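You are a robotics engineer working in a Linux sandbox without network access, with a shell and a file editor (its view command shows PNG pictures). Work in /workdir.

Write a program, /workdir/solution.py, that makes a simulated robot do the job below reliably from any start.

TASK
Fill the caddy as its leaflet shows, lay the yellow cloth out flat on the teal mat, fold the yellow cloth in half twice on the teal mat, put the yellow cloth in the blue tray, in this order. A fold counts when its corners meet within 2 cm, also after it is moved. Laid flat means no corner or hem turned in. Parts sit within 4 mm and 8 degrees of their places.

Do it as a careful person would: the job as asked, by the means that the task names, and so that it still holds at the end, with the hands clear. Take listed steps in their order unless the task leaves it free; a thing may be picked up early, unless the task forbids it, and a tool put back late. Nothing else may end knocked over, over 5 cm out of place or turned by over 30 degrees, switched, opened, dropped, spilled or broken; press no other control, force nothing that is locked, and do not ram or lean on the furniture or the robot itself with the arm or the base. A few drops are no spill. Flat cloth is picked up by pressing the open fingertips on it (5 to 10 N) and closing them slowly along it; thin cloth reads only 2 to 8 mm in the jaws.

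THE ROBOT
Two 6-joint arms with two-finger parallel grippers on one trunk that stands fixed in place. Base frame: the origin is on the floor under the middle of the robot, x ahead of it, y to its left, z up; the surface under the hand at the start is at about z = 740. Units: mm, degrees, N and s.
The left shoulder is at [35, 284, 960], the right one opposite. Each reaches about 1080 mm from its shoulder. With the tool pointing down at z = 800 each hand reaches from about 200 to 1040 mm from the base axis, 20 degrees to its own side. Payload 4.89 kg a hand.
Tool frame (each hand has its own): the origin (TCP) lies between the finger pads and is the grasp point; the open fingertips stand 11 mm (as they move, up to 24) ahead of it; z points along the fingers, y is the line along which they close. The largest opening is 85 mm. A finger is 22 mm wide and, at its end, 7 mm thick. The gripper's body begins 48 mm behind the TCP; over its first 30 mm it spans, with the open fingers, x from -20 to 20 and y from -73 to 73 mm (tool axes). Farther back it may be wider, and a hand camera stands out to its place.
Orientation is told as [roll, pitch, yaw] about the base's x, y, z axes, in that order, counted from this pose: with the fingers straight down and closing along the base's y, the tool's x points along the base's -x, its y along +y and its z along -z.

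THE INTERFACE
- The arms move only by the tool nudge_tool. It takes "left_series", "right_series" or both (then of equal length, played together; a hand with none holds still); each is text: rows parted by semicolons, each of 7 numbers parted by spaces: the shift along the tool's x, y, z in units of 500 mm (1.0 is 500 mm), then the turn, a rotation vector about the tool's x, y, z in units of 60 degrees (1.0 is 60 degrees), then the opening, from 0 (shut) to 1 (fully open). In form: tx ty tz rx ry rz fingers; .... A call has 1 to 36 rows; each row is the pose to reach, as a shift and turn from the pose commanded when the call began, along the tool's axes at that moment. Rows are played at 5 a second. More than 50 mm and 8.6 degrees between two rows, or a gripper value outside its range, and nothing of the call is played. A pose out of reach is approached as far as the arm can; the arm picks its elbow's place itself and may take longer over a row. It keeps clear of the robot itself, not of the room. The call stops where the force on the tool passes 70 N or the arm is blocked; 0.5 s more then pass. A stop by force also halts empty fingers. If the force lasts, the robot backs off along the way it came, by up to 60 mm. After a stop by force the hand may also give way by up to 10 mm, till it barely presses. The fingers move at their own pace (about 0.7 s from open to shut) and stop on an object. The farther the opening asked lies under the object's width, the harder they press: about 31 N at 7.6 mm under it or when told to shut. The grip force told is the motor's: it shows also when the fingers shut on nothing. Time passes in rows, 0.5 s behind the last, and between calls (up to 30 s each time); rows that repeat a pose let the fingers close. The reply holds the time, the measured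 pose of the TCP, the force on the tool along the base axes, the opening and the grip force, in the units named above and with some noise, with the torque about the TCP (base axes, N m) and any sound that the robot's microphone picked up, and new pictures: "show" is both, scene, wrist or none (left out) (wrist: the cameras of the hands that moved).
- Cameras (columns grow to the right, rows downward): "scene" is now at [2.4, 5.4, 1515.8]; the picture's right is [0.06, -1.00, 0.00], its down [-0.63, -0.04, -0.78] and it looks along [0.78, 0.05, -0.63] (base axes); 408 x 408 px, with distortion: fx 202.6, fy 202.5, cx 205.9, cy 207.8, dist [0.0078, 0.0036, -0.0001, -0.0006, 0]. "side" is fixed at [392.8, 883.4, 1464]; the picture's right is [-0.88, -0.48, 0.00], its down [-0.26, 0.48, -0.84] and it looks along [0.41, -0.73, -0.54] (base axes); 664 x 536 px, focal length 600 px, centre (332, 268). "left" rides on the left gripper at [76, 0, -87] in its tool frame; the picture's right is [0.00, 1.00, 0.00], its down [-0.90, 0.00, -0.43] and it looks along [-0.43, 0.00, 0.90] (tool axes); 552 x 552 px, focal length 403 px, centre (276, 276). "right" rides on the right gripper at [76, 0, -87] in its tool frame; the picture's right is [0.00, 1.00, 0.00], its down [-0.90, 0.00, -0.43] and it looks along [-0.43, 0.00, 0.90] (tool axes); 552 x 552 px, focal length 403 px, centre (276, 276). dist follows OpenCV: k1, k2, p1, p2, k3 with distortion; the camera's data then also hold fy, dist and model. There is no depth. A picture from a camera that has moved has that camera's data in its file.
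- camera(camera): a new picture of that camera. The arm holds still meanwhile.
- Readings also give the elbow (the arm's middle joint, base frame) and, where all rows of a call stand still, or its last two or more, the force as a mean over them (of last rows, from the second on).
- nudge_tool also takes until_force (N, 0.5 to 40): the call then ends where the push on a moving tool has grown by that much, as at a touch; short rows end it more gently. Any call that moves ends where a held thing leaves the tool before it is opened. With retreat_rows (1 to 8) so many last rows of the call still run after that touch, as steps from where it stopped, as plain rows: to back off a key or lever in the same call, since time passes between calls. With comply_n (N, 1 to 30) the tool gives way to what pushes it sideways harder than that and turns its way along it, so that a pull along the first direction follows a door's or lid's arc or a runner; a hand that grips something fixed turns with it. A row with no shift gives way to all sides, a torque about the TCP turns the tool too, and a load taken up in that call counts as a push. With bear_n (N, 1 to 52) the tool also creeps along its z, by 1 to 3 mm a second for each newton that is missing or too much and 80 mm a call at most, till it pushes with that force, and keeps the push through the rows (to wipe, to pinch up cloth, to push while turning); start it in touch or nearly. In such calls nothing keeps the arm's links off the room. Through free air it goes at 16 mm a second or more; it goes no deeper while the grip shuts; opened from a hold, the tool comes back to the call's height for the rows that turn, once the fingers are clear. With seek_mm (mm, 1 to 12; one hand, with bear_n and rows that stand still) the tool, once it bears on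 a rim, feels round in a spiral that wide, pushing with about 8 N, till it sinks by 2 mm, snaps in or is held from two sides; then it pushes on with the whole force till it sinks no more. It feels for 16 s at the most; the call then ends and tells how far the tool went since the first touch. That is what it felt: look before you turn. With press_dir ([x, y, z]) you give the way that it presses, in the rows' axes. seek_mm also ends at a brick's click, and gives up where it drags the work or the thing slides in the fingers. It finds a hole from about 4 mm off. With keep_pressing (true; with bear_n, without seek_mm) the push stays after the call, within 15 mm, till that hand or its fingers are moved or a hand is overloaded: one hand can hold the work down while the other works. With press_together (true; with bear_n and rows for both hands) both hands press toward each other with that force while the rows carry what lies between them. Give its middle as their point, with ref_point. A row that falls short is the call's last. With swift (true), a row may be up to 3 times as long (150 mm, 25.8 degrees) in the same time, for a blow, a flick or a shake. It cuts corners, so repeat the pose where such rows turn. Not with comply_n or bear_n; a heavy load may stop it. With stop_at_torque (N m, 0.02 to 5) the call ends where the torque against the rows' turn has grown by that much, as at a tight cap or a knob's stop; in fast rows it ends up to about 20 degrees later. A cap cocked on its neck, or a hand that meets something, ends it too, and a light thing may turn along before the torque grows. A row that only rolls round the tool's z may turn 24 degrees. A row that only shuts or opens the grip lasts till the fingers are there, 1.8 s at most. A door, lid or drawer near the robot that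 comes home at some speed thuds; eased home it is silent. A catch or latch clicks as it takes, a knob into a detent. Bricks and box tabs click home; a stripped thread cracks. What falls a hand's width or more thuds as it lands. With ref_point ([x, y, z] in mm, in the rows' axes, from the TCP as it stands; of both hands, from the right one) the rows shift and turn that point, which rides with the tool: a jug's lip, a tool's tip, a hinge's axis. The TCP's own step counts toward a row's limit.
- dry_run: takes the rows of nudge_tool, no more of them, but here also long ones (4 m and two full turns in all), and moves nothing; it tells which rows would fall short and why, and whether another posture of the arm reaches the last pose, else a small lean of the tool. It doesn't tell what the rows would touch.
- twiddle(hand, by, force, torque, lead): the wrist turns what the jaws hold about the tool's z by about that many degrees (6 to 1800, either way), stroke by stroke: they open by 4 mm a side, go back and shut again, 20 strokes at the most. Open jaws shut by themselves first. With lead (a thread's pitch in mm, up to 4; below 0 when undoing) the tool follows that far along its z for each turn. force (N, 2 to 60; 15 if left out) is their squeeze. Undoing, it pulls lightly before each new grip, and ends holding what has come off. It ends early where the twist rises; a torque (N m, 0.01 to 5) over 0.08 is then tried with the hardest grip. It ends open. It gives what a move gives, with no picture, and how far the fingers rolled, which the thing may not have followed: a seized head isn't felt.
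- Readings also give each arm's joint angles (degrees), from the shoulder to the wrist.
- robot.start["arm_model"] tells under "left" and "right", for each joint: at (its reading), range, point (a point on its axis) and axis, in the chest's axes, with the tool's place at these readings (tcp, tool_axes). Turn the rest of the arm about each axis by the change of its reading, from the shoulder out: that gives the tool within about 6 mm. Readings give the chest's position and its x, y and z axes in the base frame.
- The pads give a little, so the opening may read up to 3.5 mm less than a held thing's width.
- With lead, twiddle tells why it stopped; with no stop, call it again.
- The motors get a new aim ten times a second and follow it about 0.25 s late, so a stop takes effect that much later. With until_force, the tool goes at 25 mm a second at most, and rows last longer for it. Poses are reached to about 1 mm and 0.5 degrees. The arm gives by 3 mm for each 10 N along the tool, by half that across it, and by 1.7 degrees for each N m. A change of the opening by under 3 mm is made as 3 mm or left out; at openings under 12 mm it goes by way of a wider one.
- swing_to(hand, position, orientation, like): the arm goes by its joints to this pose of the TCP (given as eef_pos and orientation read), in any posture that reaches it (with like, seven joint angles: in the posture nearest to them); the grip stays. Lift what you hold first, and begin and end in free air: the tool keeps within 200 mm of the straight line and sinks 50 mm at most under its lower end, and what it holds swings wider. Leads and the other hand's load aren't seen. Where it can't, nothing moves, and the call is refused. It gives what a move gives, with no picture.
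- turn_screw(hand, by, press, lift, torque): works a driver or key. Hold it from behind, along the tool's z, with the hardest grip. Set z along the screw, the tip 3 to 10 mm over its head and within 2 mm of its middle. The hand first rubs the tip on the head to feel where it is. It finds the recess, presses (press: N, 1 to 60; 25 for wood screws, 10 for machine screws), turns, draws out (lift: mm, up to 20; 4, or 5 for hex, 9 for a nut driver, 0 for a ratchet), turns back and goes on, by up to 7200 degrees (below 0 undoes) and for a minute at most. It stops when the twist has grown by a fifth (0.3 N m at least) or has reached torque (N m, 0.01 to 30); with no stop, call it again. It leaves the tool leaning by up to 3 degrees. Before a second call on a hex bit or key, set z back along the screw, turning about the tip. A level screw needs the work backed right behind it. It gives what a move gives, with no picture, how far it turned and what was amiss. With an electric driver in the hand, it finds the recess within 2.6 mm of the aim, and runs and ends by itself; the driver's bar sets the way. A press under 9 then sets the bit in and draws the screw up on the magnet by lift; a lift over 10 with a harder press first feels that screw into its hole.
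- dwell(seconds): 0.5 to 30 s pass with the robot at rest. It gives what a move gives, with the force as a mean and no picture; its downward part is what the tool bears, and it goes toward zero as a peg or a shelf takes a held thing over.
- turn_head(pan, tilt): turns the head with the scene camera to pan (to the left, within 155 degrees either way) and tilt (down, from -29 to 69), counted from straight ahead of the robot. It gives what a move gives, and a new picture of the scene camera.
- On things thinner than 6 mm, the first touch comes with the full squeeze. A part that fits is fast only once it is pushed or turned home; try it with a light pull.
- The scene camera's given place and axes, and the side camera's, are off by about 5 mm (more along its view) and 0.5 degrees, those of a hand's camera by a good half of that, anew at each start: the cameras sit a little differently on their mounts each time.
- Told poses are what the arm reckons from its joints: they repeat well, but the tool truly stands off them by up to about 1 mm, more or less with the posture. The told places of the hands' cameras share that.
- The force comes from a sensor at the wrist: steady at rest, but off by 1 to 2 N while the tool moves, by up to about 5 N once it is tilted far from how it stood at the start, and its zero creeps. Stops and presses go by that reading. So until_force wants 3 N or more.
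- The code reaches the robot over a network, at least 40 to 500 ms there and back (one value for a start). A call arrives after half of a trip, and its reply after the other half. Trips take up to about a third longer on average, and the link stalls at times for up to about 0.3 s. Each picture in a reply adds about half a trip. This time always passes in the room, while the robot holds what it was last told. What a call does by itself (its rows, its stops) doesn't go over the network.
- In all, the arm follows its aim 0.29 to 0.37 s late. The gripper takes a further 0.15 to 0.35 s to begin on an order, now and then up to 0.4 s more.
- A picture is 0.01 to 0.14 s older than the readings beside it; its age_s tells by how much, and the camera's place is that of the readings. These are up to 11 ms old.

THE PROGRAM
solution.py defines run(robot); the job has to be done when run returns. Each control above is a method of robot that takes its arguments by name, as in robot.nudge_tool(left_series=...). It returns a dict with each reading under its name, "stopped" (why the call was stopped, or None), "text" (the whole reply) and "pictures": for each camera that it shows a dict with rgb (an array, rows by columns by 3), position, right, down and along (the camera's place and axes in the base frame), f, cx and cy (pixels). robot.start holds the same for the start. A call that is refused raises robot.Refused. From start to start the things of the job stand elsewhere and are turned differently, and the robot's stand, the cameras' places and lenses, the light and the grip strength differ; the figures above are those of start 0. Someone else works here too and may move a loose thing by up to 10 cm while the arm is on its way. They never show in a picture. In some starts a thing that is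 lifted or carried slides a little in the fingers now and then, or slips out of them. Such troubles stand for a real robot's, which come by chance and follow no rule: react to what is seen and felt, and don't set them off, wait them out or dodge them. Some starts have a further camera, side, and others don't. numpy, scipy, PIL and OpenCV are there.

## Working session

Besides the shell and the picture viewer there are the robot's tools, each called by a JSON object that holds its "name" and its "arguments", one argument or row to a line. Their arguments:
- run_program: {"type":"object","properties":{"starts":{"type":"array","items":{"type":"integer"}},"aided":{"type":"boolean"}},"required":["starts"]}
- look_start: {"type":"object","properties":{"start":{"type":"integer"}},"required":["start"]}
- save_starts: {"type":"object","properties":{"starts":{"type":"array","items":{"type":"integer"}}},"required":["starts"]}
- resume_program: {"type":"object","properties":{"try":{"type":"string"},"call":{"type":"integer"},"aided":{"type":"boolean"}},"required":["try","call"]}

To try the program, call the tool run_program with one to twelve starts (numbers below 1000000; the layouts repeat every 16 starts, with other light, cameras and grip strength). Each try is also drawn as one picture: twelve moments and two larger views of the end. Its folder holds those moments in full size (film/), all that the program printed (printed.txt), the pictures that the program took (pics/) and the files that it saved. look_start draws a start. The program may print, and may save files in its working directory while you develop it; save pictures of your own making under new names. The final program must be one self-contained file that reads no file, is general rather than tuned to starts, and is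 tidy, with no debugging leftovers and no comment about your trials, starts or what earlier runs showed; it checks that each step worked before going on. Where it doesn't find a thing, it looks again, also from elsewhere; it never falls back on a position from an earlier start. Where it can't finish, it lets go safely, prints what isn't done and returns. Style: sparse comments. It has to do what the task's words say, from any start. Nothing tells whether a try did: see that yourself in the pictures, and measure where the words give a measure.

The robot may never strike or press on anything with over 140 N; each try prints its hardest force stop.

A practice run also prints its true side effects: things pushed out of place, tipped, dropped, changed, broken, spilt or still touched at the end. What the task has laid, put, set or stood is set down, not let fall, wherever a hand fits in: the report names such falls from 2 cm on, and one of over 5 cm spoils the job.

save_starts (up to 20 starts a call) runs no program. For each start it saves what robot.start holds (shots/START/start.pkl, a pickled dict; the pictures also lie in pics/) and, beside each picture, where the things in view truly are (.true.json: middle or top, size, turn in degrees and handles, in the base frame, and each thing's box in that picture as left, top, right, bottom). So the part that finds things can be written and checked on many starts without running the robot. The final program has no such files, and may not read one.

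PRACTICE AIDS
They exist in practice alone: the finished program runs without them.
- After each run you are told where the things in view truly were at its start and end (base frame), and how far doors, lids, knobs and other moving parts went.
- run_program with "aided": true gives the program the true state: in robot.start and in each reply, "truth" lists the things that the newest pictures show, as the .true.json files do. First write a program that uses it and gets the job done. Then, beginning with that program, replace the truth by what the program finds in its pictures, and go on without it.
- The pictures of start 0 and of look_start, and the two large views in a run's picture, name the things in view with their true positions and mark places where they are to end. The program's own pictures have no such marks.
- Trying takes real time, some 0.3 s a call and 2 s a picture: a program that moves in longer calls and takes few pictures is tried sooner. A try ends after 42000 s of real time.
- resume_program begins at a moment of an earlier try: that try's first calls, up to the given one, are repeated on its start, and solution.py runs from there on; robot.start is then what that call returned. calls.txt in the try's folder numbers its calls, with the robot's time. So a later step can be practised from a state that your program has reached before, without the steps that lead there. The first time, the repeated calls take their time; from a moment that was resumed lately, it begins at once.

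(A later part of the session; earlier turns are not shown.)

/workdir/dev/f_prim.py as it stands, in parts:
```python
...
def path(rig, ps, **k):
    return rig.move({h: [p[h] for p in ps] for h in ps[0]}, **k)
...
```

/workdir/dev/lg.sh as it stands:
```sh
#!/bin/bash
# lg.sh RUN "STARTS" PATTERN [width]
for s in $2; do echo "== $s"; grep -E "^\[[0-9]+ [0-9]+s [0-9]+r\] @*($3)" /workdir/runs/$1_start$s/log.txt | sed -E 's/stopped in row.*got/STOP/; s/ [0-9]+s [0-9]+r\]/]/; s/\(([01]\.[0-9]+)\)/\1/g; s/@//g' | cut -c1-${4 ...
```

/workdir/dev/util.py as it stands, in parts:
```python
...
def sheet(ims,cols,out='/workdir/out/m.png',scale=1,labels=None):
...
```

{"name": "run_program", "arguments": {
  "starts": [44,45,46,47,48,49,50,51,52,53,54,55]
}}

```text
start 44: the program ran to its end; ended at 216 s after 93 calls; force stops 0; side effects: none; picture: runs/054_start44/film.png
truly, at the start (base frame, mm): pouring caddy middle [889.0, 602.0, 762.0], turned 113.0 degrees; three-well mould middle [864.0, 256.0, 750.0], turned 130.0 degrees; pink silicone cup middle [755.0, 335.0, 773.0], turned -108.0 degrees; pink mica pot middle [757.0, 64.0, 762.0], turned 136.0 degrees; pink stirring rod middle [675.0, 451.0, 800.0], turned -3.0 degrees; white silicone cup middle [638.0, 193.0, 773.0], turned 22.0 degrees; white mica pot middle [764.0, 219.0, 762.0], turned 32.0 degrees; white stirring rod middle [678.0, 507.0, 800.0], turned -3.0 degrees; yellow cloth middle [1006.0, -96.0, 763.0], its own corners [[933.0, -108.0, 741.0], [1002.0, -208.0, 748.0], [972.0, -177.0, 767.0], [1030.0, 46.0, 745.0]], 23% lying open; teal mat top [820.0, 200.0, 742.0], turned -90.0 degrees; pour tray top [730.0, -135.0, 744.0], turned -90.0 degrees; blue tray middle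 [730.0, -135.0, 751.0], turned -90.0 degrees; rod block middle [676.0, 479.0, 757.0], turned -93.0 degrees
truly, at the end (base frame, mm): pouring caddy middle [889.0, 602.0, 762.0], turned 113.0 degrees; three-well mould middle [931.0, 621.0, 760.0], turned 113.0 degrees; pink silicone cup middle [755.0, 335.0, 773.0], turned -108.0 degrees; pink mica pot middle [757.0, 64.0, 762.0], turned 136.0 degrees; pink stirring rod middle [675.0, 451.0, 800.0], turned -3.0 degrees; white silicone cup middle [638.0, 193.0, 773.0], turned 22.0 degrees; white mica pot middle [859.0, 629.0, 773.0], turned 128.0 degrees; white stirring rod middle [678.0, 507.0, 800.0], turned -3.0 degrees; yellow cloth middle [1006.0, -96.0, 763.0], its own corners [[933.0, -108.0, 741.0], [1002.0, -208.0, 748.0], [972.0, -177.0, 767.0], [1030.0, 46.0, 745.0]], 23% lying open; teal mat top [820.0, 200.0, 742.0], turned -90.0 degrees; pour tray top [730.0, -135.0, 744.0], turned -90.0 degrees; rod block middle [676.0, 479.0, 757.0], turned -93.0 degrees; blue tray middle [730.0, -135.0, 751.0], turned -90.0 degrees
Stopped: the white pot is nowhere to be seen. Not done: the white pot is not in the caddy; the pink pot is not in the caddy; the white cup is not in the caddy; the pink cup is not in the caddy; the white rod is not in the caddy; the pink rod is not in the caddy; the cloth is not laid flat; it is not folded once; it is not folded twice; it is not in the tray

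start 45: the program ran to its end; ended at 999 s after 371 calls; force stops 0; side effects: none; picture: runs/054_start45/film.png
truly, at the start (base frame, mm): pouring caddy middle [886.0, 447.0, 762.0], turned -160.0 degrees; three-well mould middle [793.0, -15.0, 750.0], turned 20.0 degrees; pink silicone cup middle [831.0, 171.0, 773.0], turned 139.0 degrees; pink mica pot middle [658.0, 106.0, 762.0], turned -159.0 degrees; pink stirring rod middle [658.0, 333.0, 800.0], turned 21.0 degrees; white silicone cup middle [937.0, 131.0, 773.0], turned -99.0 degrees; white mica pot middle [703.0, 209.0, 762.0], turned -118.0 degrees; white stirring rod middle [637.0, 385.0, 800.0], turned 21.0 degrees; yellow cloth middle [985.0, -227.0, 764.0], its own corners [[918.0, -233.0, 741.0], [997.0, -319.0, 745.0], [968.0, -317.0, 741.0], [972.0, -110.0, 741.0]], 20% lying open; teal mat top [820.0, 100.0, 742.0], turned -90.0 degrees; pour tray top [730.0, -235.0, 744.0], turned -90.0 degrees; blue tray middle [730.0, -235.0, 751.0], turned -90.0 degrees; rod block middle [648.0, 359.0, 757.0], turned -69.0 degrees
truly, at the end (base frame, mm): pouring caddy middle [886.0, 447.0, 762.0], turned -160.0 degrees; three-well mould middle [871.0, 491.0, 760.0], turned -160.0 degrees; pink silicone cup middle [973.0, 434.0, 783.0], turned 160.0 degrees; pink mica pot middle [952.0, 520.0, 772.0], turned -119.0 degrees; pink stirring rod middle [926.0, 408.0, 807.0], turned 82.0 degrees; white silicone cup middle [827.0, 381.0, 783.0], turned -79.0 degrees; white mica pot middle [789.0, 463.0, 772.0], turned -98.0 degrees; white stirring rod middle [881.0, 392.0, 807.0], turned 121.0 degrees; yellow cloth middle [726.0, -240.0, 747.0], its own corners [[788.0,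 -318.0, 747.0], [790.0, -314.0, 745.0], [796.0, -310.0, 745.0], [796.0, -313.0, 747.0]], 26% lying open; teal mat top [820.0, 100.0, 742.0], turned -90.0 degrees; pour tray top [730.0, -235.0, 744.0], turned -90.0 degrees; rod block middle [648.0, 359.0, 757.0], turned -69.0 degrees; blue tray middle [730.0, -235.0, 751.0], turned -90.0 degrees

start 46: the program ran to its end; ended at 874 s after 378 calls; force stops 0; side effects: none; picture: runs/054_start46/film.png
truly, at the start (base frame, mm): pouring caddy middle [852.0, 527.0, 762.0], turned -167.0 degrees; three-well mould middle [892.0, 170.0, 750.0], turned 21.0 degrees; pink silicone cup middle [903.0, 333.0, 773.0], turned 5.0 degrees; pink mica pot middle [736.0, 61.0, 762.0], turned -141.0 degrees; pink stirring rod middle [666.0, 520.0, 800.0], turned -9.0 degrees; white silicone cup middle [732.0, 235.0, 773.0], turned -31.0 degrees; white mica pot middle [846.0, 250.0, 762.0], turned 179.0 degrees; white stirring rod middle [674.0, 576.0, 800.0], turned -9.0 degrees; yellow cloth middle [996.0, -112.0, 762.0], its own corners [[936.0, -151.0, 743.0], [1026.0, -217.0, 753.0], [964.0, -186.0, 774.0], [970.0, 19.0, 748.0]], 21% lying open; teal mat top [820.0, 200.0, 742.0], turned -90.0 degrees; pour tray top [730.0, -135.0, 744.0], turned -90.0 degrees; blue tray middle [730.0, -135.0, 751.0], turned -90.0 degrees; rod block middle [670.0, 548.0, 757.0], turned -99.0 degrees
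truly, at the end (base frame, mm): pouring caddy middle [852.0, 527.0, 762.0], turned -167.0 degrees; three-well mould middle [843.0, 573.0, 760.0], turned -167.0 degrees; pink silicone cup middle [937.0, 504.0, 783.0], turned 17.0 degrees; pink mica pot middle [926.0, 592.0, 772.0], turned -98.0 degrees; pink stirring rod middle [887.0, 483.0, 807.0], turned 24.0 degrees; white silicone cup middle [785.0, 469.0, 783.0], turned -18.0 degrees; white mica pot middle [758.0, 555.0, 772.0], turned -129.0 degrees; white stirring rod middle [839.0, 473.0, 807.0], turned 34.0 degrees; yellow cloth middle [724.0, -137.0, 747.0], its own corners [[790.0, -212.0, 745.0], [795.0, -203.0, 756.0], [795.0, -207.0, 749.0], [796.0, -208.0, 745.0]], 25% lying open; teal mat top [820.0, 200.0, 742.0], turned -90.0 degrees; pour tray top [730.0, -135.0, 744.0], turned -90.0 degrees; rod block middle [670.0, 548.0, 757.0], turned -99.0 degrees; blue tray middle [730.0, -135.0, 751.0], turned -90.0 degrees

start 47: the program ran to its end; ended at 943 s after 420 calls; force stops 0; side effects: none; picture: runs/054_start47/film.png
truly, at the start (base frame, mm): pouring caddy middle [871.0, 593.0, 762.0], turned -161.0 degrees; three-well mould middle [952.0, 239.0, 750.0], turned -116.0 degrees; pink silicone cup middle [835.0, 294.0, 773.0], turned -148.0 degrees; pink mica pot middle [855.0, 54.0, 762.0], turned 171.0 degrees; pink stirring rod middle [637.0, 447.0, 800.0], turned 10.0 degrees; white silicone cup middle [746.0, 198.0, 773.0], turned -65.0 degrees; white mica pot middle [663.0, 286.0, 762.0], turned 60.0 degrees; white stirring rod middle [627.0, 502.0, 800.0], turned 10.0 degrees; yellow cloth middle [981.0, -69.0, 762.0], its own corners [[916.0, -93.0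, 746.0], [994.0, -179.0, 744.0], [926.0, -133.0, 783.0], [1003.0, 41.0, 743.0]], 21% lying open; teal mat top [820.0, 200.0, 742.0], turned -90.0 degrees; pour tray top [730.0, -135.0, 744.0], turned -90.0 degrees; rod block middle [632.0, 475.0, 757.0], turned -80.0 degrees; blue tray middle [730.0, -135.0, 751.0], turned -90.0 degrees
truly, at the end (base frame, mm): pouring caddy middle [871.0, 593.0, 762.0], turned -161.0 degrees; three-well mould middle [855.0, 638.0, 760.0], turned -160.0 degrees; pink silicone cup middle [957.0, 579.0, 783.0], turned -133.0 degrees; pink mica pot middle [936.0, 666.0, 772.0], turned -149.0 degrees; pink stirring rod middle [909.0, 554.0, 807.0], turned 50.0 degrees; white silicone cup middle [811.0, 527.0, 783.0], turned -35.0 degrees; white mica pot middle [774.0, 610.0, 772.0], turned 93.0 degrees; white stirring rod middle [864.0, 538.0, 807.0], turned 69.0 degrees; yellow cloth middle [727.0, -135.0, 746.0], its own corners [[803.0, -201.0, 748.0], [802.0, -200.0, 747.0], [797.0, -207.0, 745.0], [799.0, -199.0, 749.0]], 27% lying open; teal mat top [820.0, 200.0, 742.0], turned -90.0 degrees; pour tray top [730.0, -135.0, 744.0], turned -90.0 degrees; rod block middle [632.0, 475.0, 757.0], turned -80.0 degrees; blue tray middle [730.0, -135.0, 751.0], turned -90.0 degrees

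start 48: the program ran to its end; ended at 873 s after 392 calls; force stops 0; side effects: none; picture: runs/054_start48/film.png
truly, at the start (base frame, mm): pouring caddy middle [871.0, 415.0, 762.0], turned 125.0 degrees; three-well mould middle [823.0, -18.0, 750.0], turned 68.0 degrees; pink silicone cup middle [654.0, -118.0, 773.0], turned -98.0 degrees; pink mica pot middle [838.0, 134.0, 762.0], turned 105.0 degrees; pink stirring rod middle [633.0, 283.0, 800.0], turned 4.0 degrees; white silicone cup middle [962.0, 85.0, 773.0], turned 92.0 degrees; white mica pot middle [765.0, 91.0, 762.0], turned -23.0 degrees; white stirring rod middle [629.0, 339.0, 800.0], turned 4.0 degrees; yellow cloth middle [979.0, -329.0, 760.0], its own corners [[910.0, -360.0, 743.0], [994.0, -433.0, 750.0], [1000.0, -312.0, 784.0], [946.0, -191.0, 741.0]], 27% lying open; teal mat top [820.0, 0.0, 742.0], turned -90.0 degrees; pour tray top [730.0, -335.0, 744.0], turned -90.0 degrees; blue tray middle [730.0, -335.0, 751.0], turned -90.0 degrees; rod block middle [631.0, 311.0, 757.0], turned -86.0 degrees
truly, at the end (base frame, mm): pouring caddy middle [871.0, 415.0, 762.0], turned 125.0 degrees; three-well mould middle [910.0, 442.0, 760.0], turned 126.0 degrees; pink silicone cup middle [882.0, 327.0, 783.0], turned -73.0 degrees; pink mica pot middle [959.0, 371.0, 772.0], turned 90.0 degrees; pink stirring rod middle [845.0, 366.0, 807.0], turned 9.0 degrees; white silicone cup middle [792.0, 456.0, 783.0], turned 78.0 degrees; white mica pot middle [861.0, 512.0, 772.0], turned -28.0 degrees; white stirring rod middle [817.0, 406.0, 807.0], turned -1.0 degrees; yellow cloth middle [727.0, -334.0, 746.0], its own corners [[798.0, -405.0, 750.0],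 [801.0, -403.0, 748.0], [800.0, -402.0, 745.0], [797.0, -403.0, 745.0]], 27% lying open; teal mat top [820.0, 0.0, 742.0], turned -90.0 degrees; pour tray top [730.0, -335.0, 744.0], turned -90.0 degrees; rod block middle [631.0, 311.0, 757.0], turned -86.0 degrees; blue tray middle [730.0, -335.0, 751.0], turned -90.0 degrees

start 49: the program ran to its end; ended at 1204 s after 507 calls; force stops 0; side effects: none; picture: runs/054_start49/film.png
truly, at the start (base frame, mm): pouring caddy middle [867.0, 452.0, 762.0], turned -172.0 degrees; three-well mould middle [768.0, 32.0, 750.0], turned -7.0 degrees; pink silicone cup middle [750.0, 111.0, 773.0], turned 74.0 degrees; pink mica pot middle [704.0, -55.0, 762.0], turned 145.0 degrees; pink stirring rod middle [663.0, 392.0, 800.0], turned -19.0 degrees; white silicone cup middle [860.0, 281.0, 773.0], turned 78.0 degrees; white mica pot middle [760.0, 190.0, 762.0], turned -24.0 degrees; white stirring rod middle [681.0, 445.0, 800.0], turned -19.0 degrees; yellow cloth middle [964.0, -273.0, 759.0], its own corners [[906.0, -261.0, 741.0], [949.0, -367.0, 741.0], [938.0, -366.0, 764.0], [1051.0, -158.0, 741.0]], 28% lying open; teal mat top [820.0, 100.0, 742.0], turned -90.0 degrees; pour tray top [730.0, -235.0, 744.0], turned -90.0 degrees; rod block middle [672.0, 418.0, 757.0], turned -109.0 degrees; blue tray middle [730.0, -235.0, 751.0], turned -90.0 degrees
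truly, at the end (base frame, mm): pouring caddy middle [867.0, 452.0, 762.0], turned -172.0 degrees; three-well mould middle [861.0, 498.0, 760.0], turned -172.0 degrees; pink silicone cup middle [950.0, 421.0, 783.0], turned 92.0 degrees; pink mica pot middle [946.0, 510.0, 772.0], turned -167.0 degrees; pink stirring rod middle [897.0, 405.0, 807.0], turned 19.0 degrees; white silicone cup middle [796.0, 399.0, 783.0], turned 85.0 degrees; white mica pot middle [774.0, 486.0, 772.0], turned 24.0 degrees; white stirring rod middle [849.0, 399.0, 807.0], turned 29.0 degrees; yellow cloth middle [726.0, -235.0, 747.0], its own corners [[794.0, -305.0, 747.0], [795.0, -305.0, 745.0], [799.0, -304.0, 745.0], [799.0, -297.0, 747.0]], 26% lying open; teal mat top [820.0, 100.0, 742.0], turned -90.0 degrees; pour tray top [730.0, -235.0, 744.0], turned -90.0 degrees; rod block middle [672.0, 418.0, 757.0], turned -109.0 degrees; blue tray middle [730.0, -235.0, 751.0], turned -90.0 degrees

start 50: the program ran to its end; ended at 756 s after 318 calls; force stops 0; side effects: none; picture: runs/054_start50/film.png
truly, at the start (base frame, mm): pouring caddy middle [872.0, 392.0, 762.0], turned -68.0 degrees; three-well mould middle [881.0, 78.0, 750.0], turned -19.0 degrees; pink silicone cup middle [729.0, 196.0, 773.0], turned -57.0 degrees; pink mica pot middle [854.0, -30.0, 762.0], turned -94.0 degrees; pink stirring rod middle [669.0, 284.0, 800.0], turned -21.0 degrees; white silicone cup middle [700.0, -109.0, 773.0], turned -5.0 degrees; white mica pot middle [870.0, 175.0, 762.0], turned -87.0 degrees; white stirring rod middle [689.0, 337.0, 800.0], turned -21.0 degrees; yellow cloth middle [958.0, -337.0, 766.0], its own corners [[901.0, -353.0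, 746.0], [967.0, -440.0, 749.0], [917.0, -349.0, 783.0], [956.0, -204.0, 741.0]], 22% lying open; teal mat top [820.0, 0.0, 742.0], turned -90.0 degrees; pour tray top [730.0, -335.0, 744.0], turned -90.0 degrees; rod block middle [679.0, 311.0, 757.0], turned -111.0 degrees; blue tray middle [730.0, -335.0, 751.0], turned -90.0 degrees
truly, at the end (base frame, mm): pouring caddy middle [872.0, 392.0, 762.0], turned -68.0 degrees; three-well mould middle [829.0, 375.0, 760.0], turned -68.0 degrees; pink silicone cup middle [881.0, 479.0, 783.0], turned -70.0 degrees; pink mica pot middle [796.0, 455.0, 772.0], turned -113.0 degrees; pink stirring rod middle [909.0, 433.0, 807.0], turned -130.0 degrees; white silicone cup middle [939.0, 335.0, 783.0], turned -3.0 degrees; white mica pot middle [860.0, 294.0, 772.0], turned -116.0 degrees; white stirring rod middle [927.0, 388.0, 807.0], turned -169.0 degrees; yellow cloth middle [725.0, -332.0, 746.0], its own corners [[798.0, -263.0, 746.0], [798.0, -261.0, 747.0], [794.0, -258.0, 747.0], [793.0, -264.0, 745.0]], 26% lying open; teal mat top [820.0, 0.0, 742.0], turned -90.0 degrees; pour tray top [730.0, -335.0, 744.0], turned -90.0 degrees; rod block middle [679.0, 311.0, 757.0], turned -111.0 degrees; blue tray middle [730.0, -335.0, 751.0], turned -90.0 degrees

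start 51: the program ran to its end; ended at 1006 s after 372 calls; force stops 0; side effects: none; picture: runs/054_start51/film.png
truly, at the start (base frame, mm): pouring caddy middle [857.0, 603.0, 762.0], turned 168.0 degrees; three-well mould middle [876.0, 88.0, 750.0], turned -162.0 degrees; pink silicone cup middle [886.0, 303.0, 773.0], turned 136.0 degrees; pink mica pot middle [726.0, 116.0, 762.0], turned -56.0 degrees; pink stirring rod middle [634.0, 433.0, 800.0], turned -1.0 degrees; white silicone cup middle [675.0, 349.0, 773.0], turned -83.0 degrees; white mica pot middle [735.0, 225.0, 762.0], turned 131.0 degrees; white stirring rod middle [635.0, 489.0, 800.0], turned -1.0 degrees; yellow cloth middle [959.0, -214.0, 761.0], its own corners [[880.0, -217.0, 741.0], [910.0, -323.0, 752.0], [971.0, -279.0, 795.0], [999.0, -83.0, 741.0]], 30% lying open; teal mat top [820.0, 150.0, 742.0], turned -90.0 degrees; pour tray top [730.0, -185.0, 744.0], turned -90.0 degrees; rod block middle [634.0, 461.0, 757.0], turned -91.0 degrees; blue tray middle [730.0, -185.0, 751.0], turned -90.0 degrees
truly, at the end (base frame, mm): pouring caddy middle [857.0, 603.0, 762.0], turned 168.0 degrees; three-well mould middle [866.0, 649.0, 760.0], turned 169.0 degrees; pink silicone cup middle [924.0, 546.0, 783.0], turned 154.0 degrees; pink mica pot middle [951.0, 632.0, 772.0], turned -28.0 degrees; pink stirring rod middle [869.0, 549.0, 807.0], turned 17.0 degrees; white silicone cup middle [771.0, 578.0, 783.0], turned -63.0 degrees; white mica pot middle [782.0, 667.0, 772.0], turned 159.0 degrees; white stirring rod middle [822.0, 559.0, 807.0], turned 8.0 degrees; yellow cloth middle [728.0, -165.0, 746.0], its own corners [[791.0, -244.0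, 748.0], [792.0, -235.0, 745.0], [795.0, -240.0, 745.0], [795.0, -239.0, 746.0]], 26% lying open; teal mat top [820.0, 150.0, 742.0], turned -90.0 degrees; pour tray top [730.0, -185.0, 744.0], turned -90.0 degrees; rod block middle [634.0, 461.0, 757.0], turned -90.0 degrees; blue tray middle [730.0, -185.0, 751.0], turned -90.0 degrees

start 52: the program ran to its end; ended at 786 s after 324 calls; force stops 0; side effects: none; picture: runs/054_start52/film.png
truly, at the start (base frame, mm): pouring caddy middle [876.0, 397.0, 762.0], turned -30.0 degrees; three-well mould middle [870.0, 27.0, 750.0], turned 90.0 degrees; pink silicone cup middle [750.0, 107.0, 773.0], turned -6.0 degrees; pink mica pot middle [736.0, -65.0, 762.0], turned 111.0 degrees; pink stirring rod middle [673.0, 272.0, 800.0], turned 5.0 degrees; white silicone cup middle [656.0, 150.0, 773.0], turned -59.0 degrees; white mica pot middle [900.0, 182.0, 762.0], turned 57.0 degrees; white stirring rod middle [669.0, 328.0, 800.0], turned 5.0 degrees; yellow cloth middle [992.0, -373.0, 761.0], its own corners [[938.0, -397.0, 747.0], [1024.0, -474.0, 755.0], [1074.0, -416.0, 786.0], [963.0, -240.0, 741.0]], 25% lying open; teal mat top [820.0, 0.0, 742.0], turned -90.0 degrees; pour tray top [730.0, -335.0, 744.0], turned -90.0 degrees; rod block middle [671.0, 300.0, 757.0], turned -85.0 degrees; blue tray middle [730.0, -335.0, 751.0], turned -90.0 degrees
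truly, at the end (base frame, mm): pouring caddy middle [876.0, 397.0, 762.0], turned -30.0 degrees; three-well mould middle [853.0, 356.0, 760.0], turned -31.0 degrees; pink silicone cup middle [830.0, 472.0, 783.0], turned 12.0 degrees; pink mica pot middle [778.0, 399.0, 772.0], turned 138.0 degrees; pink stirring rod middle [880.0, 451.0, 807.0], turned -66.0 degrees; white silicone cup middle [965.0, 394.0, 783.0], turned -41.0 degrees; white mica pot middle [927.0, 313.0, 772.0], turned 66.0 degrees; white stirring rod middle [922.0, 427.0, 807.0], turned -84.0 degrees; yellow cloth middle [730.0, -334.0, 747.0], its own corners [[805.0, -402.0, 746.0], [801.0, -405.0, 745.0], [798.0, -407.0, 745.0], [802.0, -399.0, 747.0]], 27% lying open; teal mat top [820.0, 0.0, 742.0], turned -90.0 degrees; pour tray top [730.0, -335.0, 744.0], turned -90.0 degrees; rod block middle [671.0, 300.0, 757.0], turned -85.0 degrees; blue tray middle [730.0, -335.0, 751.0], turned -90.0 degrees

start 53: the program ran to its end; ended at 973 s after 416 calls; force stops 0; side effects: none; picture: runs/054_start53/film.png
truly, at the start (base frame, mm): pouring caddy middle [894.0, 521.0, 762.0], turned 104.0 degrees; three-well mould middle [755.0, 160.0, 750.0], turned -10.0 degrees; pink silicone cup middle [707.0, 57.0, 773.0], turned -32.0 degrees; pink mica pot middle [969.0, 168.0, 762.0], turned 134.0 degrees; pink stirring rod middle [652.0, 350.0, 800.0], turned -8.0 degrees; white silicone cup middle [799.0, -57.0, 773.0], turned -155.0 degrees; white mica pot middle [705.0, 236.0, 762.0], turned 54.0 degrees; white stirring rod middle [660.0, 406.0, 800.0], turned -8.0 degrees; yellow cloth middle [975.0, -199.0, 758.0], its own corners [[913.0, -185.0,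 741.0], [937.0, -309.0, 741.0], [969.0, -299.0, 741.0], [1067.0, -85.0, 741.0]], 31% lying open; teal mat top [820.0, 100.0, 742.0], turned -90.0 degrees; pour tray top [730.0, -235.0, 744.0], turned -90.0 degrees; rod block middle [656.0, 378.0, 757.0], turned -98.0 degrees; blue tray middle [730.0, -235.0, 751.0], turned -90.0 degrees
truly, at the end (base frame, mm): pouring caddy middle [894.0, 521.0, 762.0], turned 104.0 degrees; three-well mould middle [940.0, 533.0, 760.0], turned 103.0 degrees; pink silicone cup middle [873.0, 436.0, 783.0], turned -37.0 degrees; pink mica pot middle [961.0, 449.0, 772.0], turned 89.0 degrees; pink stirring rod middle [851.0, 486.0, 807.0], turned -4.0 degrees; white silicone cup middle [834.0, 587.0, 783.0], turned -80.0 degrees; white mica pot middle [919.0, 616.0, 772.0], turned 128.0 degrees; white stirring rod middle [839.0, 532.0, 807.0], turned 6.0 degrees; yellow cloth middle [725.0, -236.0, 746.0], its own corners [[795.0, -309.0, 745.0], [797.0, -301.0, 748.0], [800.0, -303.0, 747.0], [795.0, -306.0, 745.0]], 26% lying open; teal mat top [820.0, 100.0, 742.0], turned -90.0 degrees; pour tray top [730.0, -235.0, 744.0], turned -90.0 degrees; rod block middle [656.0, 378.0, 757.0], turned -98.0 degrees; blue tray middle [730.0, -235.0, 751.0], turned -90.0 degrees

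start 54: the program ran to its end; ended at 2031 s after 838 calls; force stops 0; side effects: none; picture: runs/054_start54/film.png
truly, at the start (base frame, mm): pouring caddy middle [906.0, 602.0, 762.0], turned -97.0 degrees; three-well mould middle [874.0, 244.0, 750.0], turned -80.0 degrees; pink silicone cup middle [783.0, 276.0, 773.0], turned 179.0 degrees; pink mica pot middle [906.0, 110.0, 762.0], turned -49.0 degrees; pink stirring rod middle [685.0, 500.0, 800.0], turned -28.0 degrees; white silicone cup middle [688.0, 347.0, 773.0], turned -108.0 degrees; white mica pot middle [723.0, 63.0, 762.0], turned -12.0 degrees; white stirring rod middle [712.0, 550.0, 800.0], turned -28.0 degrees; yellow cloth middle [959.0, -151.0, 762.0], its own corners [[894.0, -136.0, 741.0], [931.0, -242.0, 756.0], [1002.0, -158.0, 767.0], [1000.0, -22.0, 741.0]], 25% lying open; teal mat top [820.0, 200.0, 742.0], turned -90.0 degrees; pour tray top [730.0, -135.0, 744.0], turned -90.0 degrees; blue tray middle [730.0, -135.0, 751.0], turned -90.0 degrees; rod block middle [698.0, 525.0, 757.0], turned -118.0 degrees
truly, at the end (base frame, mm): pouring caddy middle [906.0, 602.0, 762.0], turned -97.0 degrees; three-well mould middle [860.0, 607.0, 760.0], turned -97.0 degrees; pink silicone cup middle [957.0, 674.0, 783.0], turned -136.0 degrees; pink mica pot middle [869.0, 692.0, 772.0], turned 14.0 degrees; pink stirring rod middle [959.0, 619.0, 807.0], turned 105.0 degrees; white silicone cup middle [939.0, 520.0, 783.0], turned -85.0 degrees; white mica pot middle [849.0, 521.0, 772.0], turned 62.0 degrees; white stirring rod middle [953.0, 572.0, 807.0], turned 95.0 degrees; yellow cloth middle [729.0, -138.0, 747.0], its own corners [[804.0, -205.0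, 746.0], [799.0, -211.0, 745.0], [795.0, -214.0, 745.0], [801.0, -201.0, 755.0]], 27% lying open; teal mat top [820.0, 200.0, 742.0], turned -90.0 degrees; pour tray top [730.0, -135.0, 744.0], turned -90.0 degrees; rod block middle [698.0, 525.0, 757.0], turned -118.0 degrees; blue tray middle [730.0, -135.0, 751.0], turned -90.0 degrees

start 55: the program ran to its end; ended at 791 s after 349 calls; force stops 0; side effects: none; picture: runs/054_start55/film.png
truly, at the start (base frame, mm): pouring caddy middle [879.0, 517.0, 762.0], turned 165.0 degrees; three-well mould middle [808.0, -54.0, 750.0], turned -15.0 degrees; pink silicone cup middle [690.0, 229.0, 773.0], turned 69.0 degrees; pink mica pot middle [920.0, 185.0, 762.0], turned 30.0 degrees; pink stirring rod middle [651.0, 403.0, 800.0], turned -15.0 degrees; white silicone cup middle [761.0, 112.0, 773.0], turned -66.0 degrees; white mica pot middle [865.0, 99.0, 762.0], turned 176.0 degrees; white stirring rod middle [665.0, 457.0, 800.0], turned -15.0 degrees; yellow cloth middle [971.0, -245.0, 762.0], its own corners [[905.0, -247.0, 753.0], [953.0, -346.0, 748.0], [910.0, -248.0, 756.0], [1039.0, -139.0, 741.0]], 21% lying open; teal mat top [820.0, 100.0, 742.0], turned -90.0 degrees; pour tray top [730.0, -235.0, 744.0], turned -90.0 degrees; rod block middle [658.0, 430.0, 757.0], turned -105.0 degrees; blue tray middle [730.0, -235.0, 751.0], turned -90.0 degrees
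truly, at the end (base frame, mm): pouring caddy middle [879.0, 517.0, 762.0], turned 165.0 degrees; three-well mould middle [891.0, 562.0, 760.0], turned 165.0 degrees; pink silicone cup middle [943.0, 457.0, 783.0], turned 94.0 degrees; pink mica pot middle [974.0, 541.0, 772.0], turned 55.0 degrees; pink stirring rod middle [889.0, 462.0, 807.0], turned 0.0 degrees; white silicone cup middle [793.0, 496.0, 783.0], turned -40.0 degrees; white mica pot middle [807.0, 585.0, 772.0], turned -159.0 degrees; white stirring rod middle [843.0, 475.0, 807.0], turned 1.0 degrees; yellow cloth middle [727.0, -222.0, 749.0], its own corners [[788.0, -297.0, 747.0], [789.0, -292.0, 745.0], [789.0, -292.0, 746.0], [793.0, -293.0, 747.0]], 24% lying open; teal mat top [820.0, 100.0, 742.0], turned -90.0 degrees; pour tray top [730.0, -235.0, 744.0], turned -90.0 degrees; rod block middle [658.0, 430.0, 757.0], turned -105.0 degrees; blue tray middle [730.0, -235.0, 751.0], turned -90.0 degrees
```

```bash
cd /workdir && sed -n 2,60p runs/054_start44/log.txt | grep -v '^ ' | cut -c1-150 | head -48; bash dev/lg.sh 054 "45 46 47 48 49 50 51 52 53 54 55" 'SETBACK|LOST|CADDY|found|stopped|bring up' 120; ls runs/054_start44/pics | grep png | tr '\n' ' '
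```

```text
[27 69s 56r] bring purple mould left True 0 310 293 [863.1 256.5 742.2 129.9] | 
[29 74s 60r] seen [0.6 -0.3 0 -0.3] | 
[32 82s 66r] gripped 46.1 18.4 None | 
[33 83s 69r] lifted 46.1 18.3 None | 
[34 86s 73r] stopped stopped in row 9 (left hand): the held thing left the tool; the commanded pose is now the measured one | 
[34 86s 73r] LOST [895.8 427.8 787 121.8 -0.4 0.3] | 
[38 94s 80r] astray (0.91, [885.7, 379.5, 742.2, 122.2, 0 , -0.2]) | 
[40 99s 84r] found purple mould False [885.9 379.8 742.2 121.7] | 
[40 99s 84r] bring purple mould left True 0 302 293 [885.9 379.8 742.2 121.7] | 
[42 103s 88r] seen [-0.1 -0.1 0 0 ] | 
[45 111s 94r] gripped 46.1 18.1 None | 
[46 113s 97r] lifted 46.1 18.7 None | 
[48 117s 104r] carried 46.1 18.1 | 
[48 117s 104r] hold 0.74 [-0.6 0.1 0 -0.1 0 0 ] | 
[48 117s 104r] caddy [0.1 -0.2 0 -0 ] [0.8 0.5] | 
[50 121s 111r] down [-0.7 -0.5 -0.1] [1 1 1.2] | 
[53 126s 117r] confirm True [-0.9 -0.1 0 0.1] | 
[53 126s 117r] bring white pot left True 0 350 443 [763.8 218.6 742.2 0 ] | 
[55 131s 121r] seen [0.2 0.3 0 0 ] | 
[58 138s 127r] gripped 41.6 18.1 None | 
[59 140s 129r] lifted 41.6 18.2 None | 
[60 145s 135r] stopped stopped in row 20 (left hand): the held thing left the tool; the commanded pose is now the measured one | 
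[60 145s 135r] LOST [929.5 567.1 808.8 61 -0 0.4] | 
[64 153s 142r] astray (0.6, None) | 
[66 158s 146r] fallen (0.0, None) | 
[68 162s 150r] fallen (0.0, None) | 
[70 168s 157r] fallen (0.0, None) | 
[72 171s 160r] fallen (0.0, None) | 
[74 175s 164r] fallen (0.0, None) | 
[76 178s 167r] fallen (0.0, None) | 
[78 183s 171r] fallen (0.0, None) | 
[80 186s 174r] fallen (0.0, None) | 
[82 192s 179r] fallen (0.0, None) | 
[84 195s 182r] fallen (0.0, None) | 
[86 199s 186r] fallen (0.0, None) | 
[88 202s 189r] fallen (0.0, None) | 
[90 206s 193r] fallen (0.0, None) | 
[92 209s 196r] fallen (0.0, None) | 
[92 209s 196r] Traceback (most recent call last):
== 45
== 46
[32] stopped STOP | 
[177] SETBACK the arm falls short | 
== 47
== 48
== 49
[31] found white cup False [860 281.8 741.5 0 ] | 
[148] SETBACK the fingers shut on nothing | 
[207] SETBACK the arm falls short | 
[268] SETBACK the arm falls short | 
== 50
== 51
[43] found white cup False [675 349.3 742.8 0 ] | 
== 52
[29] found white pot False [902.3 180.4 742.4 0 ] | 
[39] found white cup False [655.7 150.2 742.4 0 ] | 
== 53
== 54
[170] SETBACK the arm falls short | 
[224] SETBACK the arm falls short | 
[279] SETBACK the arm falls short | 
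[340] SETBACK the arm falls short | 
[551] SETBACK the layers have shifted | 
== 55
000_left.png 000_right.png 000_scene.png 000_side.png 004_left.png 006_left.png 009_left.png 011_left.png 015_left.png 019_right.png 022_right.png 026_right.png 029_right.png 031_right.png 035_left.png 038_left.png 047_left.png 050_left.png 052_left.png 055_left.png 063_left.png 070_left.png 072_left.png 082_left.png 084_left.png 087_left.png 089_left.png 092_left.png 094_left.png 096_left.png 099_left.png 101_left.png 103_left.png 106_left.png 108_left.png 110_left.png 113_left.png 115_left.png 117_left.png 
```

```bash
cd /workdir && python3 - <<'E'
import sys; sys.path.insert(0,'dev')
from util import *
sheet([f'runs/054_start44/pics/{n}_left.png' for n in ('082','084','087','089')],4,scale=0.7,labels=['82','84','87','89'])
E
```

```text
(no output)
```

View /workdir/out/m.png

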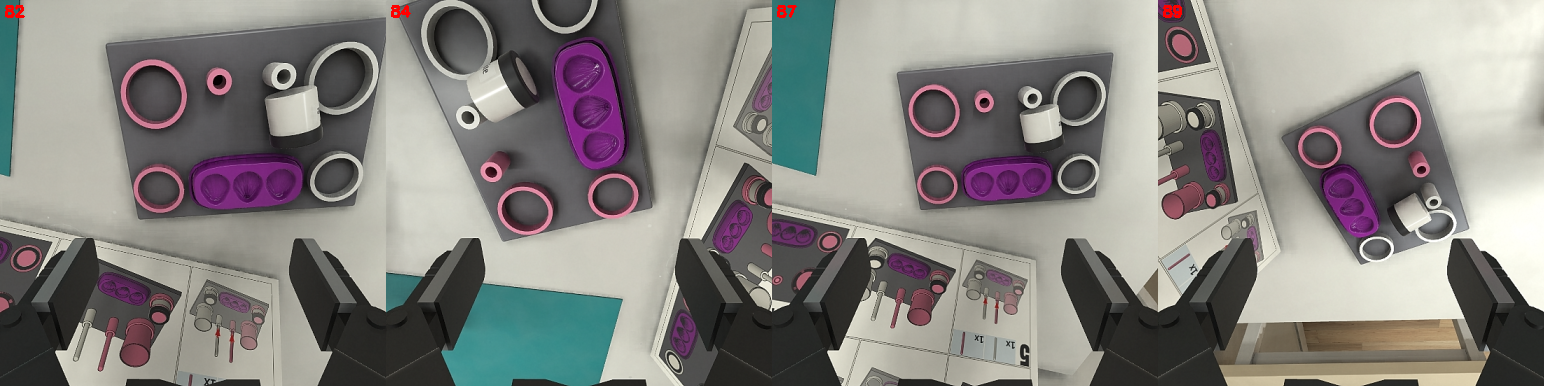

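```bash
cd /workdir && for s in 46 49 54; do echo == $s; grep -B4 -E 'SETBACK the arm' runs/054_start$s/log.txt | cut -c1-170 | sed 's/@//g'; done; cat src/g_fingers.py
```

```text
== 46
[172 374s 711r] trailed 0.78 -19.75 False | ?
[173 375s 715r] swept ((-50.0), (90.84), -15) [(9.7, [124, 81, 95])] | 
[175 377s 719r] tip 28.22 | ?
[176 378s 723r] swept ((55.22), (92.97), -15) [(9.7, [69, 81, 97])] | 
[177 383s 735r] SETBACK the arm falls short | 
== 49
[199 448s 827r] swept ((38.22), (94.08), -15) [(1.6, [86, 96, 99])] | 
[202 456s 854r] pressed [(3.0, [-2 , 0.8, 7.2])] | 
[203 458s 860r] slid [-38.2 0 ] 0.0 None [([-219.4, 66.9, 5.1], [4.4, 0.2, 6.3])] | 
[206 461s 871r] tip -23.21 | ?
[207 463s 877r] SETBACK the arm falls short | 
--
[260 599s 1412r] swept ((25.14), (94.59), -15) [(1.6, [99, 95, 99])] | 
[263 608s 1448r] pressed [(3.0, [-1.1, -1.1, 8.5])] | 
[264 610s 1456r] slid [-25.1 0 ] 0.0 None [([-220.5, 63.3, 5.5], [1.4, 0.4, 6.8])] | 
[267 613s 1470r] tip -27.53 | ?
[268 615s 1477r] SETBACK the arm falls short | 
== 54
[165 377s 693r] trailed 0.71 -27.87 False | ?
[166 379s 701r] swept ((-50.0), (93.02), -15) [(1.5, [124, 80, 98])] | 
[168 380s 709r] tip 19.15 | ?
[169 382s 717r] swept ((46.15), (94.76), -15) [(1.5, [78, 80, 100])] | 
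[170 387s 734r] SETBACK the arm falls short | 
--
[219 521s 1168r] trailed 0.94 -26.93 False | ?
[220 523s 1177r] swept ((-50.0), (92.25), -15) [(1.5, [124, 81, 96])] | 
[222 524s 1185r] tip -1.74 | ?
[223 526s 1192r] swept ((25.25), (93.94), -15) [(1.5, [99, 80, 99])] | 
[224 529s 1205r] SETBACK the arm falls short | 
--
[274 663s 1703r] trailed 0.46 -18.99 False | ?
[275 665s 1710r] swept ((-50.0), (92.44), -15) [(1.5, [124, 80, 97])] | 
[277 666s 1718r] tip 9.26 | ?
[278 668s 1725r] swept ((36.26), (94.03), -15) [(1.5, [88, 80, 99])] | 
[279 670s 1736r] SETBACK the arm falls short | 
--
[332 807s 2320r] swept ((48.77), (94.23), -15) [(1.1, [76, 81, 99])] | 
[335 815s 2355r] pressed [(3.0, [-1.3, -0.2, 7.5])] | 
[336 818s 2366r] slid [-48.8 0 ] 0.0 None [([-220.9, -22.5, 4.3], [2.2, -0.4, 8.3])] | 
[339 821s 2379r] tip -27.24 | ?
[340 822s 2386r] SETBACK the arm falls short | 


# ---------------------------------------------------------------- handling cloth

OUTER = {"left": 1.0, "right": -1.0}


class Grip:
    """Where a hand's fingertips are, in the mat's axes. They close along out, and a bank points them away from it."""

    def __init__(self, place, z, side, out=180.0, lean=0.0, bank=0.0):
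        self.place, self.z, self.side, self.out = np.array(place[:2], float), z, side, out
        self.lean, self.bank = lean, bank

    def but(self, **changes):
        changed = copy.copy(self)
        vars(changed).update(changes)
        return changed


def middle_of(grips):
    return np.mean([grip.place for grip in grips.values()], 0)


def moved(grips, shift, angle=0.0):
    """The same grips, turned about their middle and shifted together."""
    middle = middle_of(grips)
    return {hand: grip.but(place=middle + shift + spin(angle)[:2, :2] @ (grip.place - middle), out=grip.out + angle)
            for hand, grip in grips.items()}


def abreast(middle, span, z, lean=0.0):
    return {hand: Grip(middle + np.array([0.0, side * span / 2]), z, side, lean=lean) for hand, side in OUTER.items()}


class Fingers:
    """The ways in which the hands take, slide, carry and let go of cloth."""

    GIVE = 0.3

    def __init__(self, bench):
        self.bench, self.rig = bench, bench.rig

    def pose(self, grip, gap=0.0, above=0.0):
        out = self.bench.mat[3] + grip.out
        yaw = out + 90 * grip.side
        axes = turn(at(toward(out + 90), 0), grip.bank) @ axes_of(pose_of((0, 0, 0), yaw, grip.lean))
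        tips = self.bench.on_mat(*grip.place, grip.z + above + 11 * abs(axes[2, 0]))
        pose = pose_with(tips - tip_ahead(gap) * axes[:, 2], axes)
        pose[3] = yaw + wrap(pose[3] - yaw)
        return pose

    def ground(self, grip):
        return self.bench.ground(self.bench.on_mat(*grip.place))

    def tips(self, hand):
        """Where the shut fingertips are, in the mat's axes."""
        tips = backed(self.rig.pose(hand), -tip_ahead(0))[:3]
        return at(own_axes(tips, self.bench.mat), tips[2] - self.bench.table)

    def in_reach(self, hand, pose):
        """The pose, tipped outward about the shut fingertips as far as the arm needs."""
        arm, tips = self.rig.arms[hand], backed(pose, -tip_ahead(0))[:3]
        for tilt in range(0, 63, 3):
            axes = turn(at(toward(arm.bearing(tips) - 90), 0), tilt) @ axes_of(pose)
            tipped = backed(pose_with(tips, axes), tip_ahead(0))
            if arm.solve(tipped)[0] >= 12 or axes[2, 2] > -0.55:
                break
        return tipped

    @staticmethod
    def check(stopped):
        if stopped:
            raise Setback(stopped)

    def holds(self, hand):
        return self.rig.gaps[hand] == 0 and self.rig.gap(hand) > 0.6

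    def rise(self, *hands, by=70.0):
        self.rig.move({h: [self.in_reach(h, shifted(self.rig.pose(h), z * UP)) for z in (15, by)] for h in hands},
                      step=22, settle=0)

    # -- a pinch from above

    def orient(self, hand, grip, gap):
        """Gives the grip its best side for the camera and its best lean; returns what they cost."""
        arm, best = self.rig.arms[hand], (np.inf, grip.side, 0.0)
        for lean in (0, 8, -8, 16, -16, 24, -24, 31, -31, 37, -37):
            for side in (1, -1) if abs(lean) / 7 < best[0] else ():
                poses = [self.pose(grip.but(side=side, lean=lean), *how) for how in ((gap, 0), (0, 25))]
                if arm.reaches(*poses, spare=9):
                    room = self.bench.clearance(poses[:1], gap)[0]
                    cost = abs(lean) / 7 + abs(arm.solve(poses[0])[1]) / 120 + max(0, 24 - room) / 3
                    if room > 6 and cost < best[0]:
                        best = (cost, side, lean)
        cost, grip.side, grip.lean = best
        return cost

    def hover(self, hand, grip, back):
        pose = self.rig.arms[hand].within(backed(self.pose(grip, WIDE), back), 12)
        self.check(self.bench.travel(hand, pose, WIDE, settle=2))
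        return self.rig.view(hand)

    def pinch(self, hand, grip, gap, force=8.0):
        """Presses the open fingertips on the cloth and shuts them along it."""
        rig = self.rig
        self.check(rig.go(hand, self.in_reach(hand, self.pose(grip, gap, 60)), self.pose(grip, gap, 22),
                          gap=gap, step=18, settle=3))
        zero = rig.force(hand)[2]
        rig.go(hand, self.pose(grip, gap, -8), step=5, until_force=3)
        for _ in range(4):
            push = rig.force(hand)[2] - zero
            note("press", round(push, 1), self.tips(hand))
            if abs(push - force) < 0.25 * force:
                break
            rig.go(hand, shifted(rig.pose(hand), -(self.GIVE * (force - push) + 1.3 * (push < 2)) * UP), settle=2)
        here, gaps = rig.pose(hand), np.linspace(gap, 0, int(gap / 4.4) + 2)
        rig.play({hand: [(backed(here, tip_ahead(a) - tip_ahead(gap)), b) for a, b in zip(gaps, gaps[1:])]
                  + [(backed(here, tip_ahead(0) - tip_ahead(gap)), 0.0)] * 3})
        self.rise(hand, by=30)
        note("@@pinched", grip.place, grip.out, grip.lean, rig.gap(hand))
        return self.holds(hand)

    # -- at the table's edge

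    def slide(self, presses, gap, shift, angle=0.0):
        """Presses the fingertips lightly on the cloth, and moves it with them."""
        rig = self.rig
        above = {h: [self.in_reach(h, self.pose(p, gap, 70)), self.pose(p, gap, 25)] for h, p in presses.items()}
        self.check(rig.move(above, gaps=dict.fromkeys(presses, gap), step=30, settle=1))
        zero = {h: rig.force(h) for h in presses}
        rig.move({h: [self.pose(p, gap, 5)] for h, p in presses.items()}, step=8, settle=0)
        bearing = {"bear_n": 6.5}
        if len(presses) == 1:
            bearing["press_dir"] = [float(v) for v in -UP @ axes_of(rig.pose(*presses))]
        for _ in range(4):
            rig.move({h: [rig.pose(h)] for h in presses}, settle=5, **bearing)
            if min((rig.force(h) - zero[h])[2] for h in presses) > 2.5:
                break
        sunk = {h: (rig.pose(h) - self.pose(p, gap))[2] - self.ground(p) for h, p in presses.items()}
        note("pressed", [(p.z, rig.force(h) - zero[h]) for h, p in presses.items()])
        reach = norm(shift) + np.radians(abs(angle)) * max(norm(p.place - middle_of(presses)) for p in presses.values())
        shares = np.linspace(0, 1, 2 + int(max(reach, abs(angle) * 1.3) / 9))[1:]
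        ways = [moved(presses, share * shift, share * angle) for share in shares]
        rig.play({h: [(self.pose(way[h], gap, sunk[h] + self.ground(way[h])), gap) for way in ways + ways[-1:]]
                  for h in presses}, **bearing)
        note("@@slid", shift, angle, rig.reply["stopped"], [(self.tips(h), rig.force(h) - zero[h]) for h in presses])
        self.rise(*presses)

    def clamp(self, grips, gap=66.0, bank=62.0):
        """Takes cloth that droops over the table's edge by its faces: the lower finger comes up under it."""
        rig = self.rig

        def poses(*stations):
            return {hand: [self.pose(grip.but(place=grip.place + (g / 2 * toward(bank)[0] - out, 0), bank=bank), g,
                                     g / 2 * toward(bank)[1] + above) for out, above, g in stations]
                    for hand, grip in grips.items()}

        self.check(rig.move(poses((45, 40, gap), (45, -42, gap)), gaps=dict.fromkeys(grips, gap)))
        self.check(rig.move(poses((0, -42, gap)), step=8, until_force=8))
        note("@@under", [g.place for g in grips.values()], eyes=grips)
        self.check(rig.move(poses((0, -17, gap), (8, 0, gap)), step=7, settle=0))
        note("@@scooped", eyes=grips)
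        gaps = np.r_[np.linspace(gap, 0, 4)[1:], 0]
        rig.play({hand: list(zip(way, gaps)) for hand, way in poses(*[(8, 0, g) for g in gaps]).items()})
        note("@@clamped", [rig.gap(h) for h in grips], eyes=grips)

    def lift(self, grips):
        self.sweep(grips, (8, 10, 62), (-8, 45, 55), settle=0)

    # -- in the air

    def sweep(self, grips, *stations, step=20, settle=2):
        """Carries the cloth through stations: how far toward out from the grips, how high, and how banked."""
        self.check(self.rig.move({
            hand: [self.in_reach(hand, self.pose(grip.but(place=grip.place + along * toward(grip.out), bank=bank), 0, above))
                   for along, above, bank in stations] for hand, grip in grips.items()}, step=step, settle=settle))
        note("@@swept" if settle else "swept", stations[-1], [(self.rig.gap(h), self.tips(h).round()) for h in grips])
        if not all(map(self.holds, grips)):
            raise Setback("the cloth has slipped from the fingers")

    def stretch(self, most):
        """Parts the hands till the cloth between them is taut; returns how far apart they may stay."""
        rig = self.rig
        span = norm(self.tips("left") - self.tips("right"))
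        apart = at(toward(self.bench.mat[3] + 90), 0) * max(most - span, 0) / 2
        stopped = rig.move({h: [shifted(rig.pose(h), side * apart)] for h, side in OUTER.items()}, step=3, until_force=3)
        note("stretch", span, norm(self.tips("left") - self.tips("right")), stopped, rig.force("left"), rig.force("right"))
        return norm(self.tips("left") - self.tips("right")) - (10 if stopped else 4)

    def drop(self, *hands):
        self.rig.grip(dict.fromkeys(hands, 50.0), rows=1)
        self.rise(*hands)

    def slip_out(self, grips, rising=0.1):
        """Lifts the upper finger off the cloth and draws the lower one out from under it."""
        rig, rows = self.rig, {}
        for hand, grip in grips.items():
            gap, here = rig.gap(hand) + 16, rig.pose(hand)
            closing = axes_of(here)[:, 1]
            here = shifted(here, 8 * closing * np.sign(closing[2]))
            out = at(toward(self.bench.mat[3] + grip.out), rising)
            rows[hand] = [(shifted(here, far * out), gap) for far in (0, 0, 0, 0, 5, 10, 16, 23, 30, 38)]
        rig.play(rows)
        self.rise(*grips)
```

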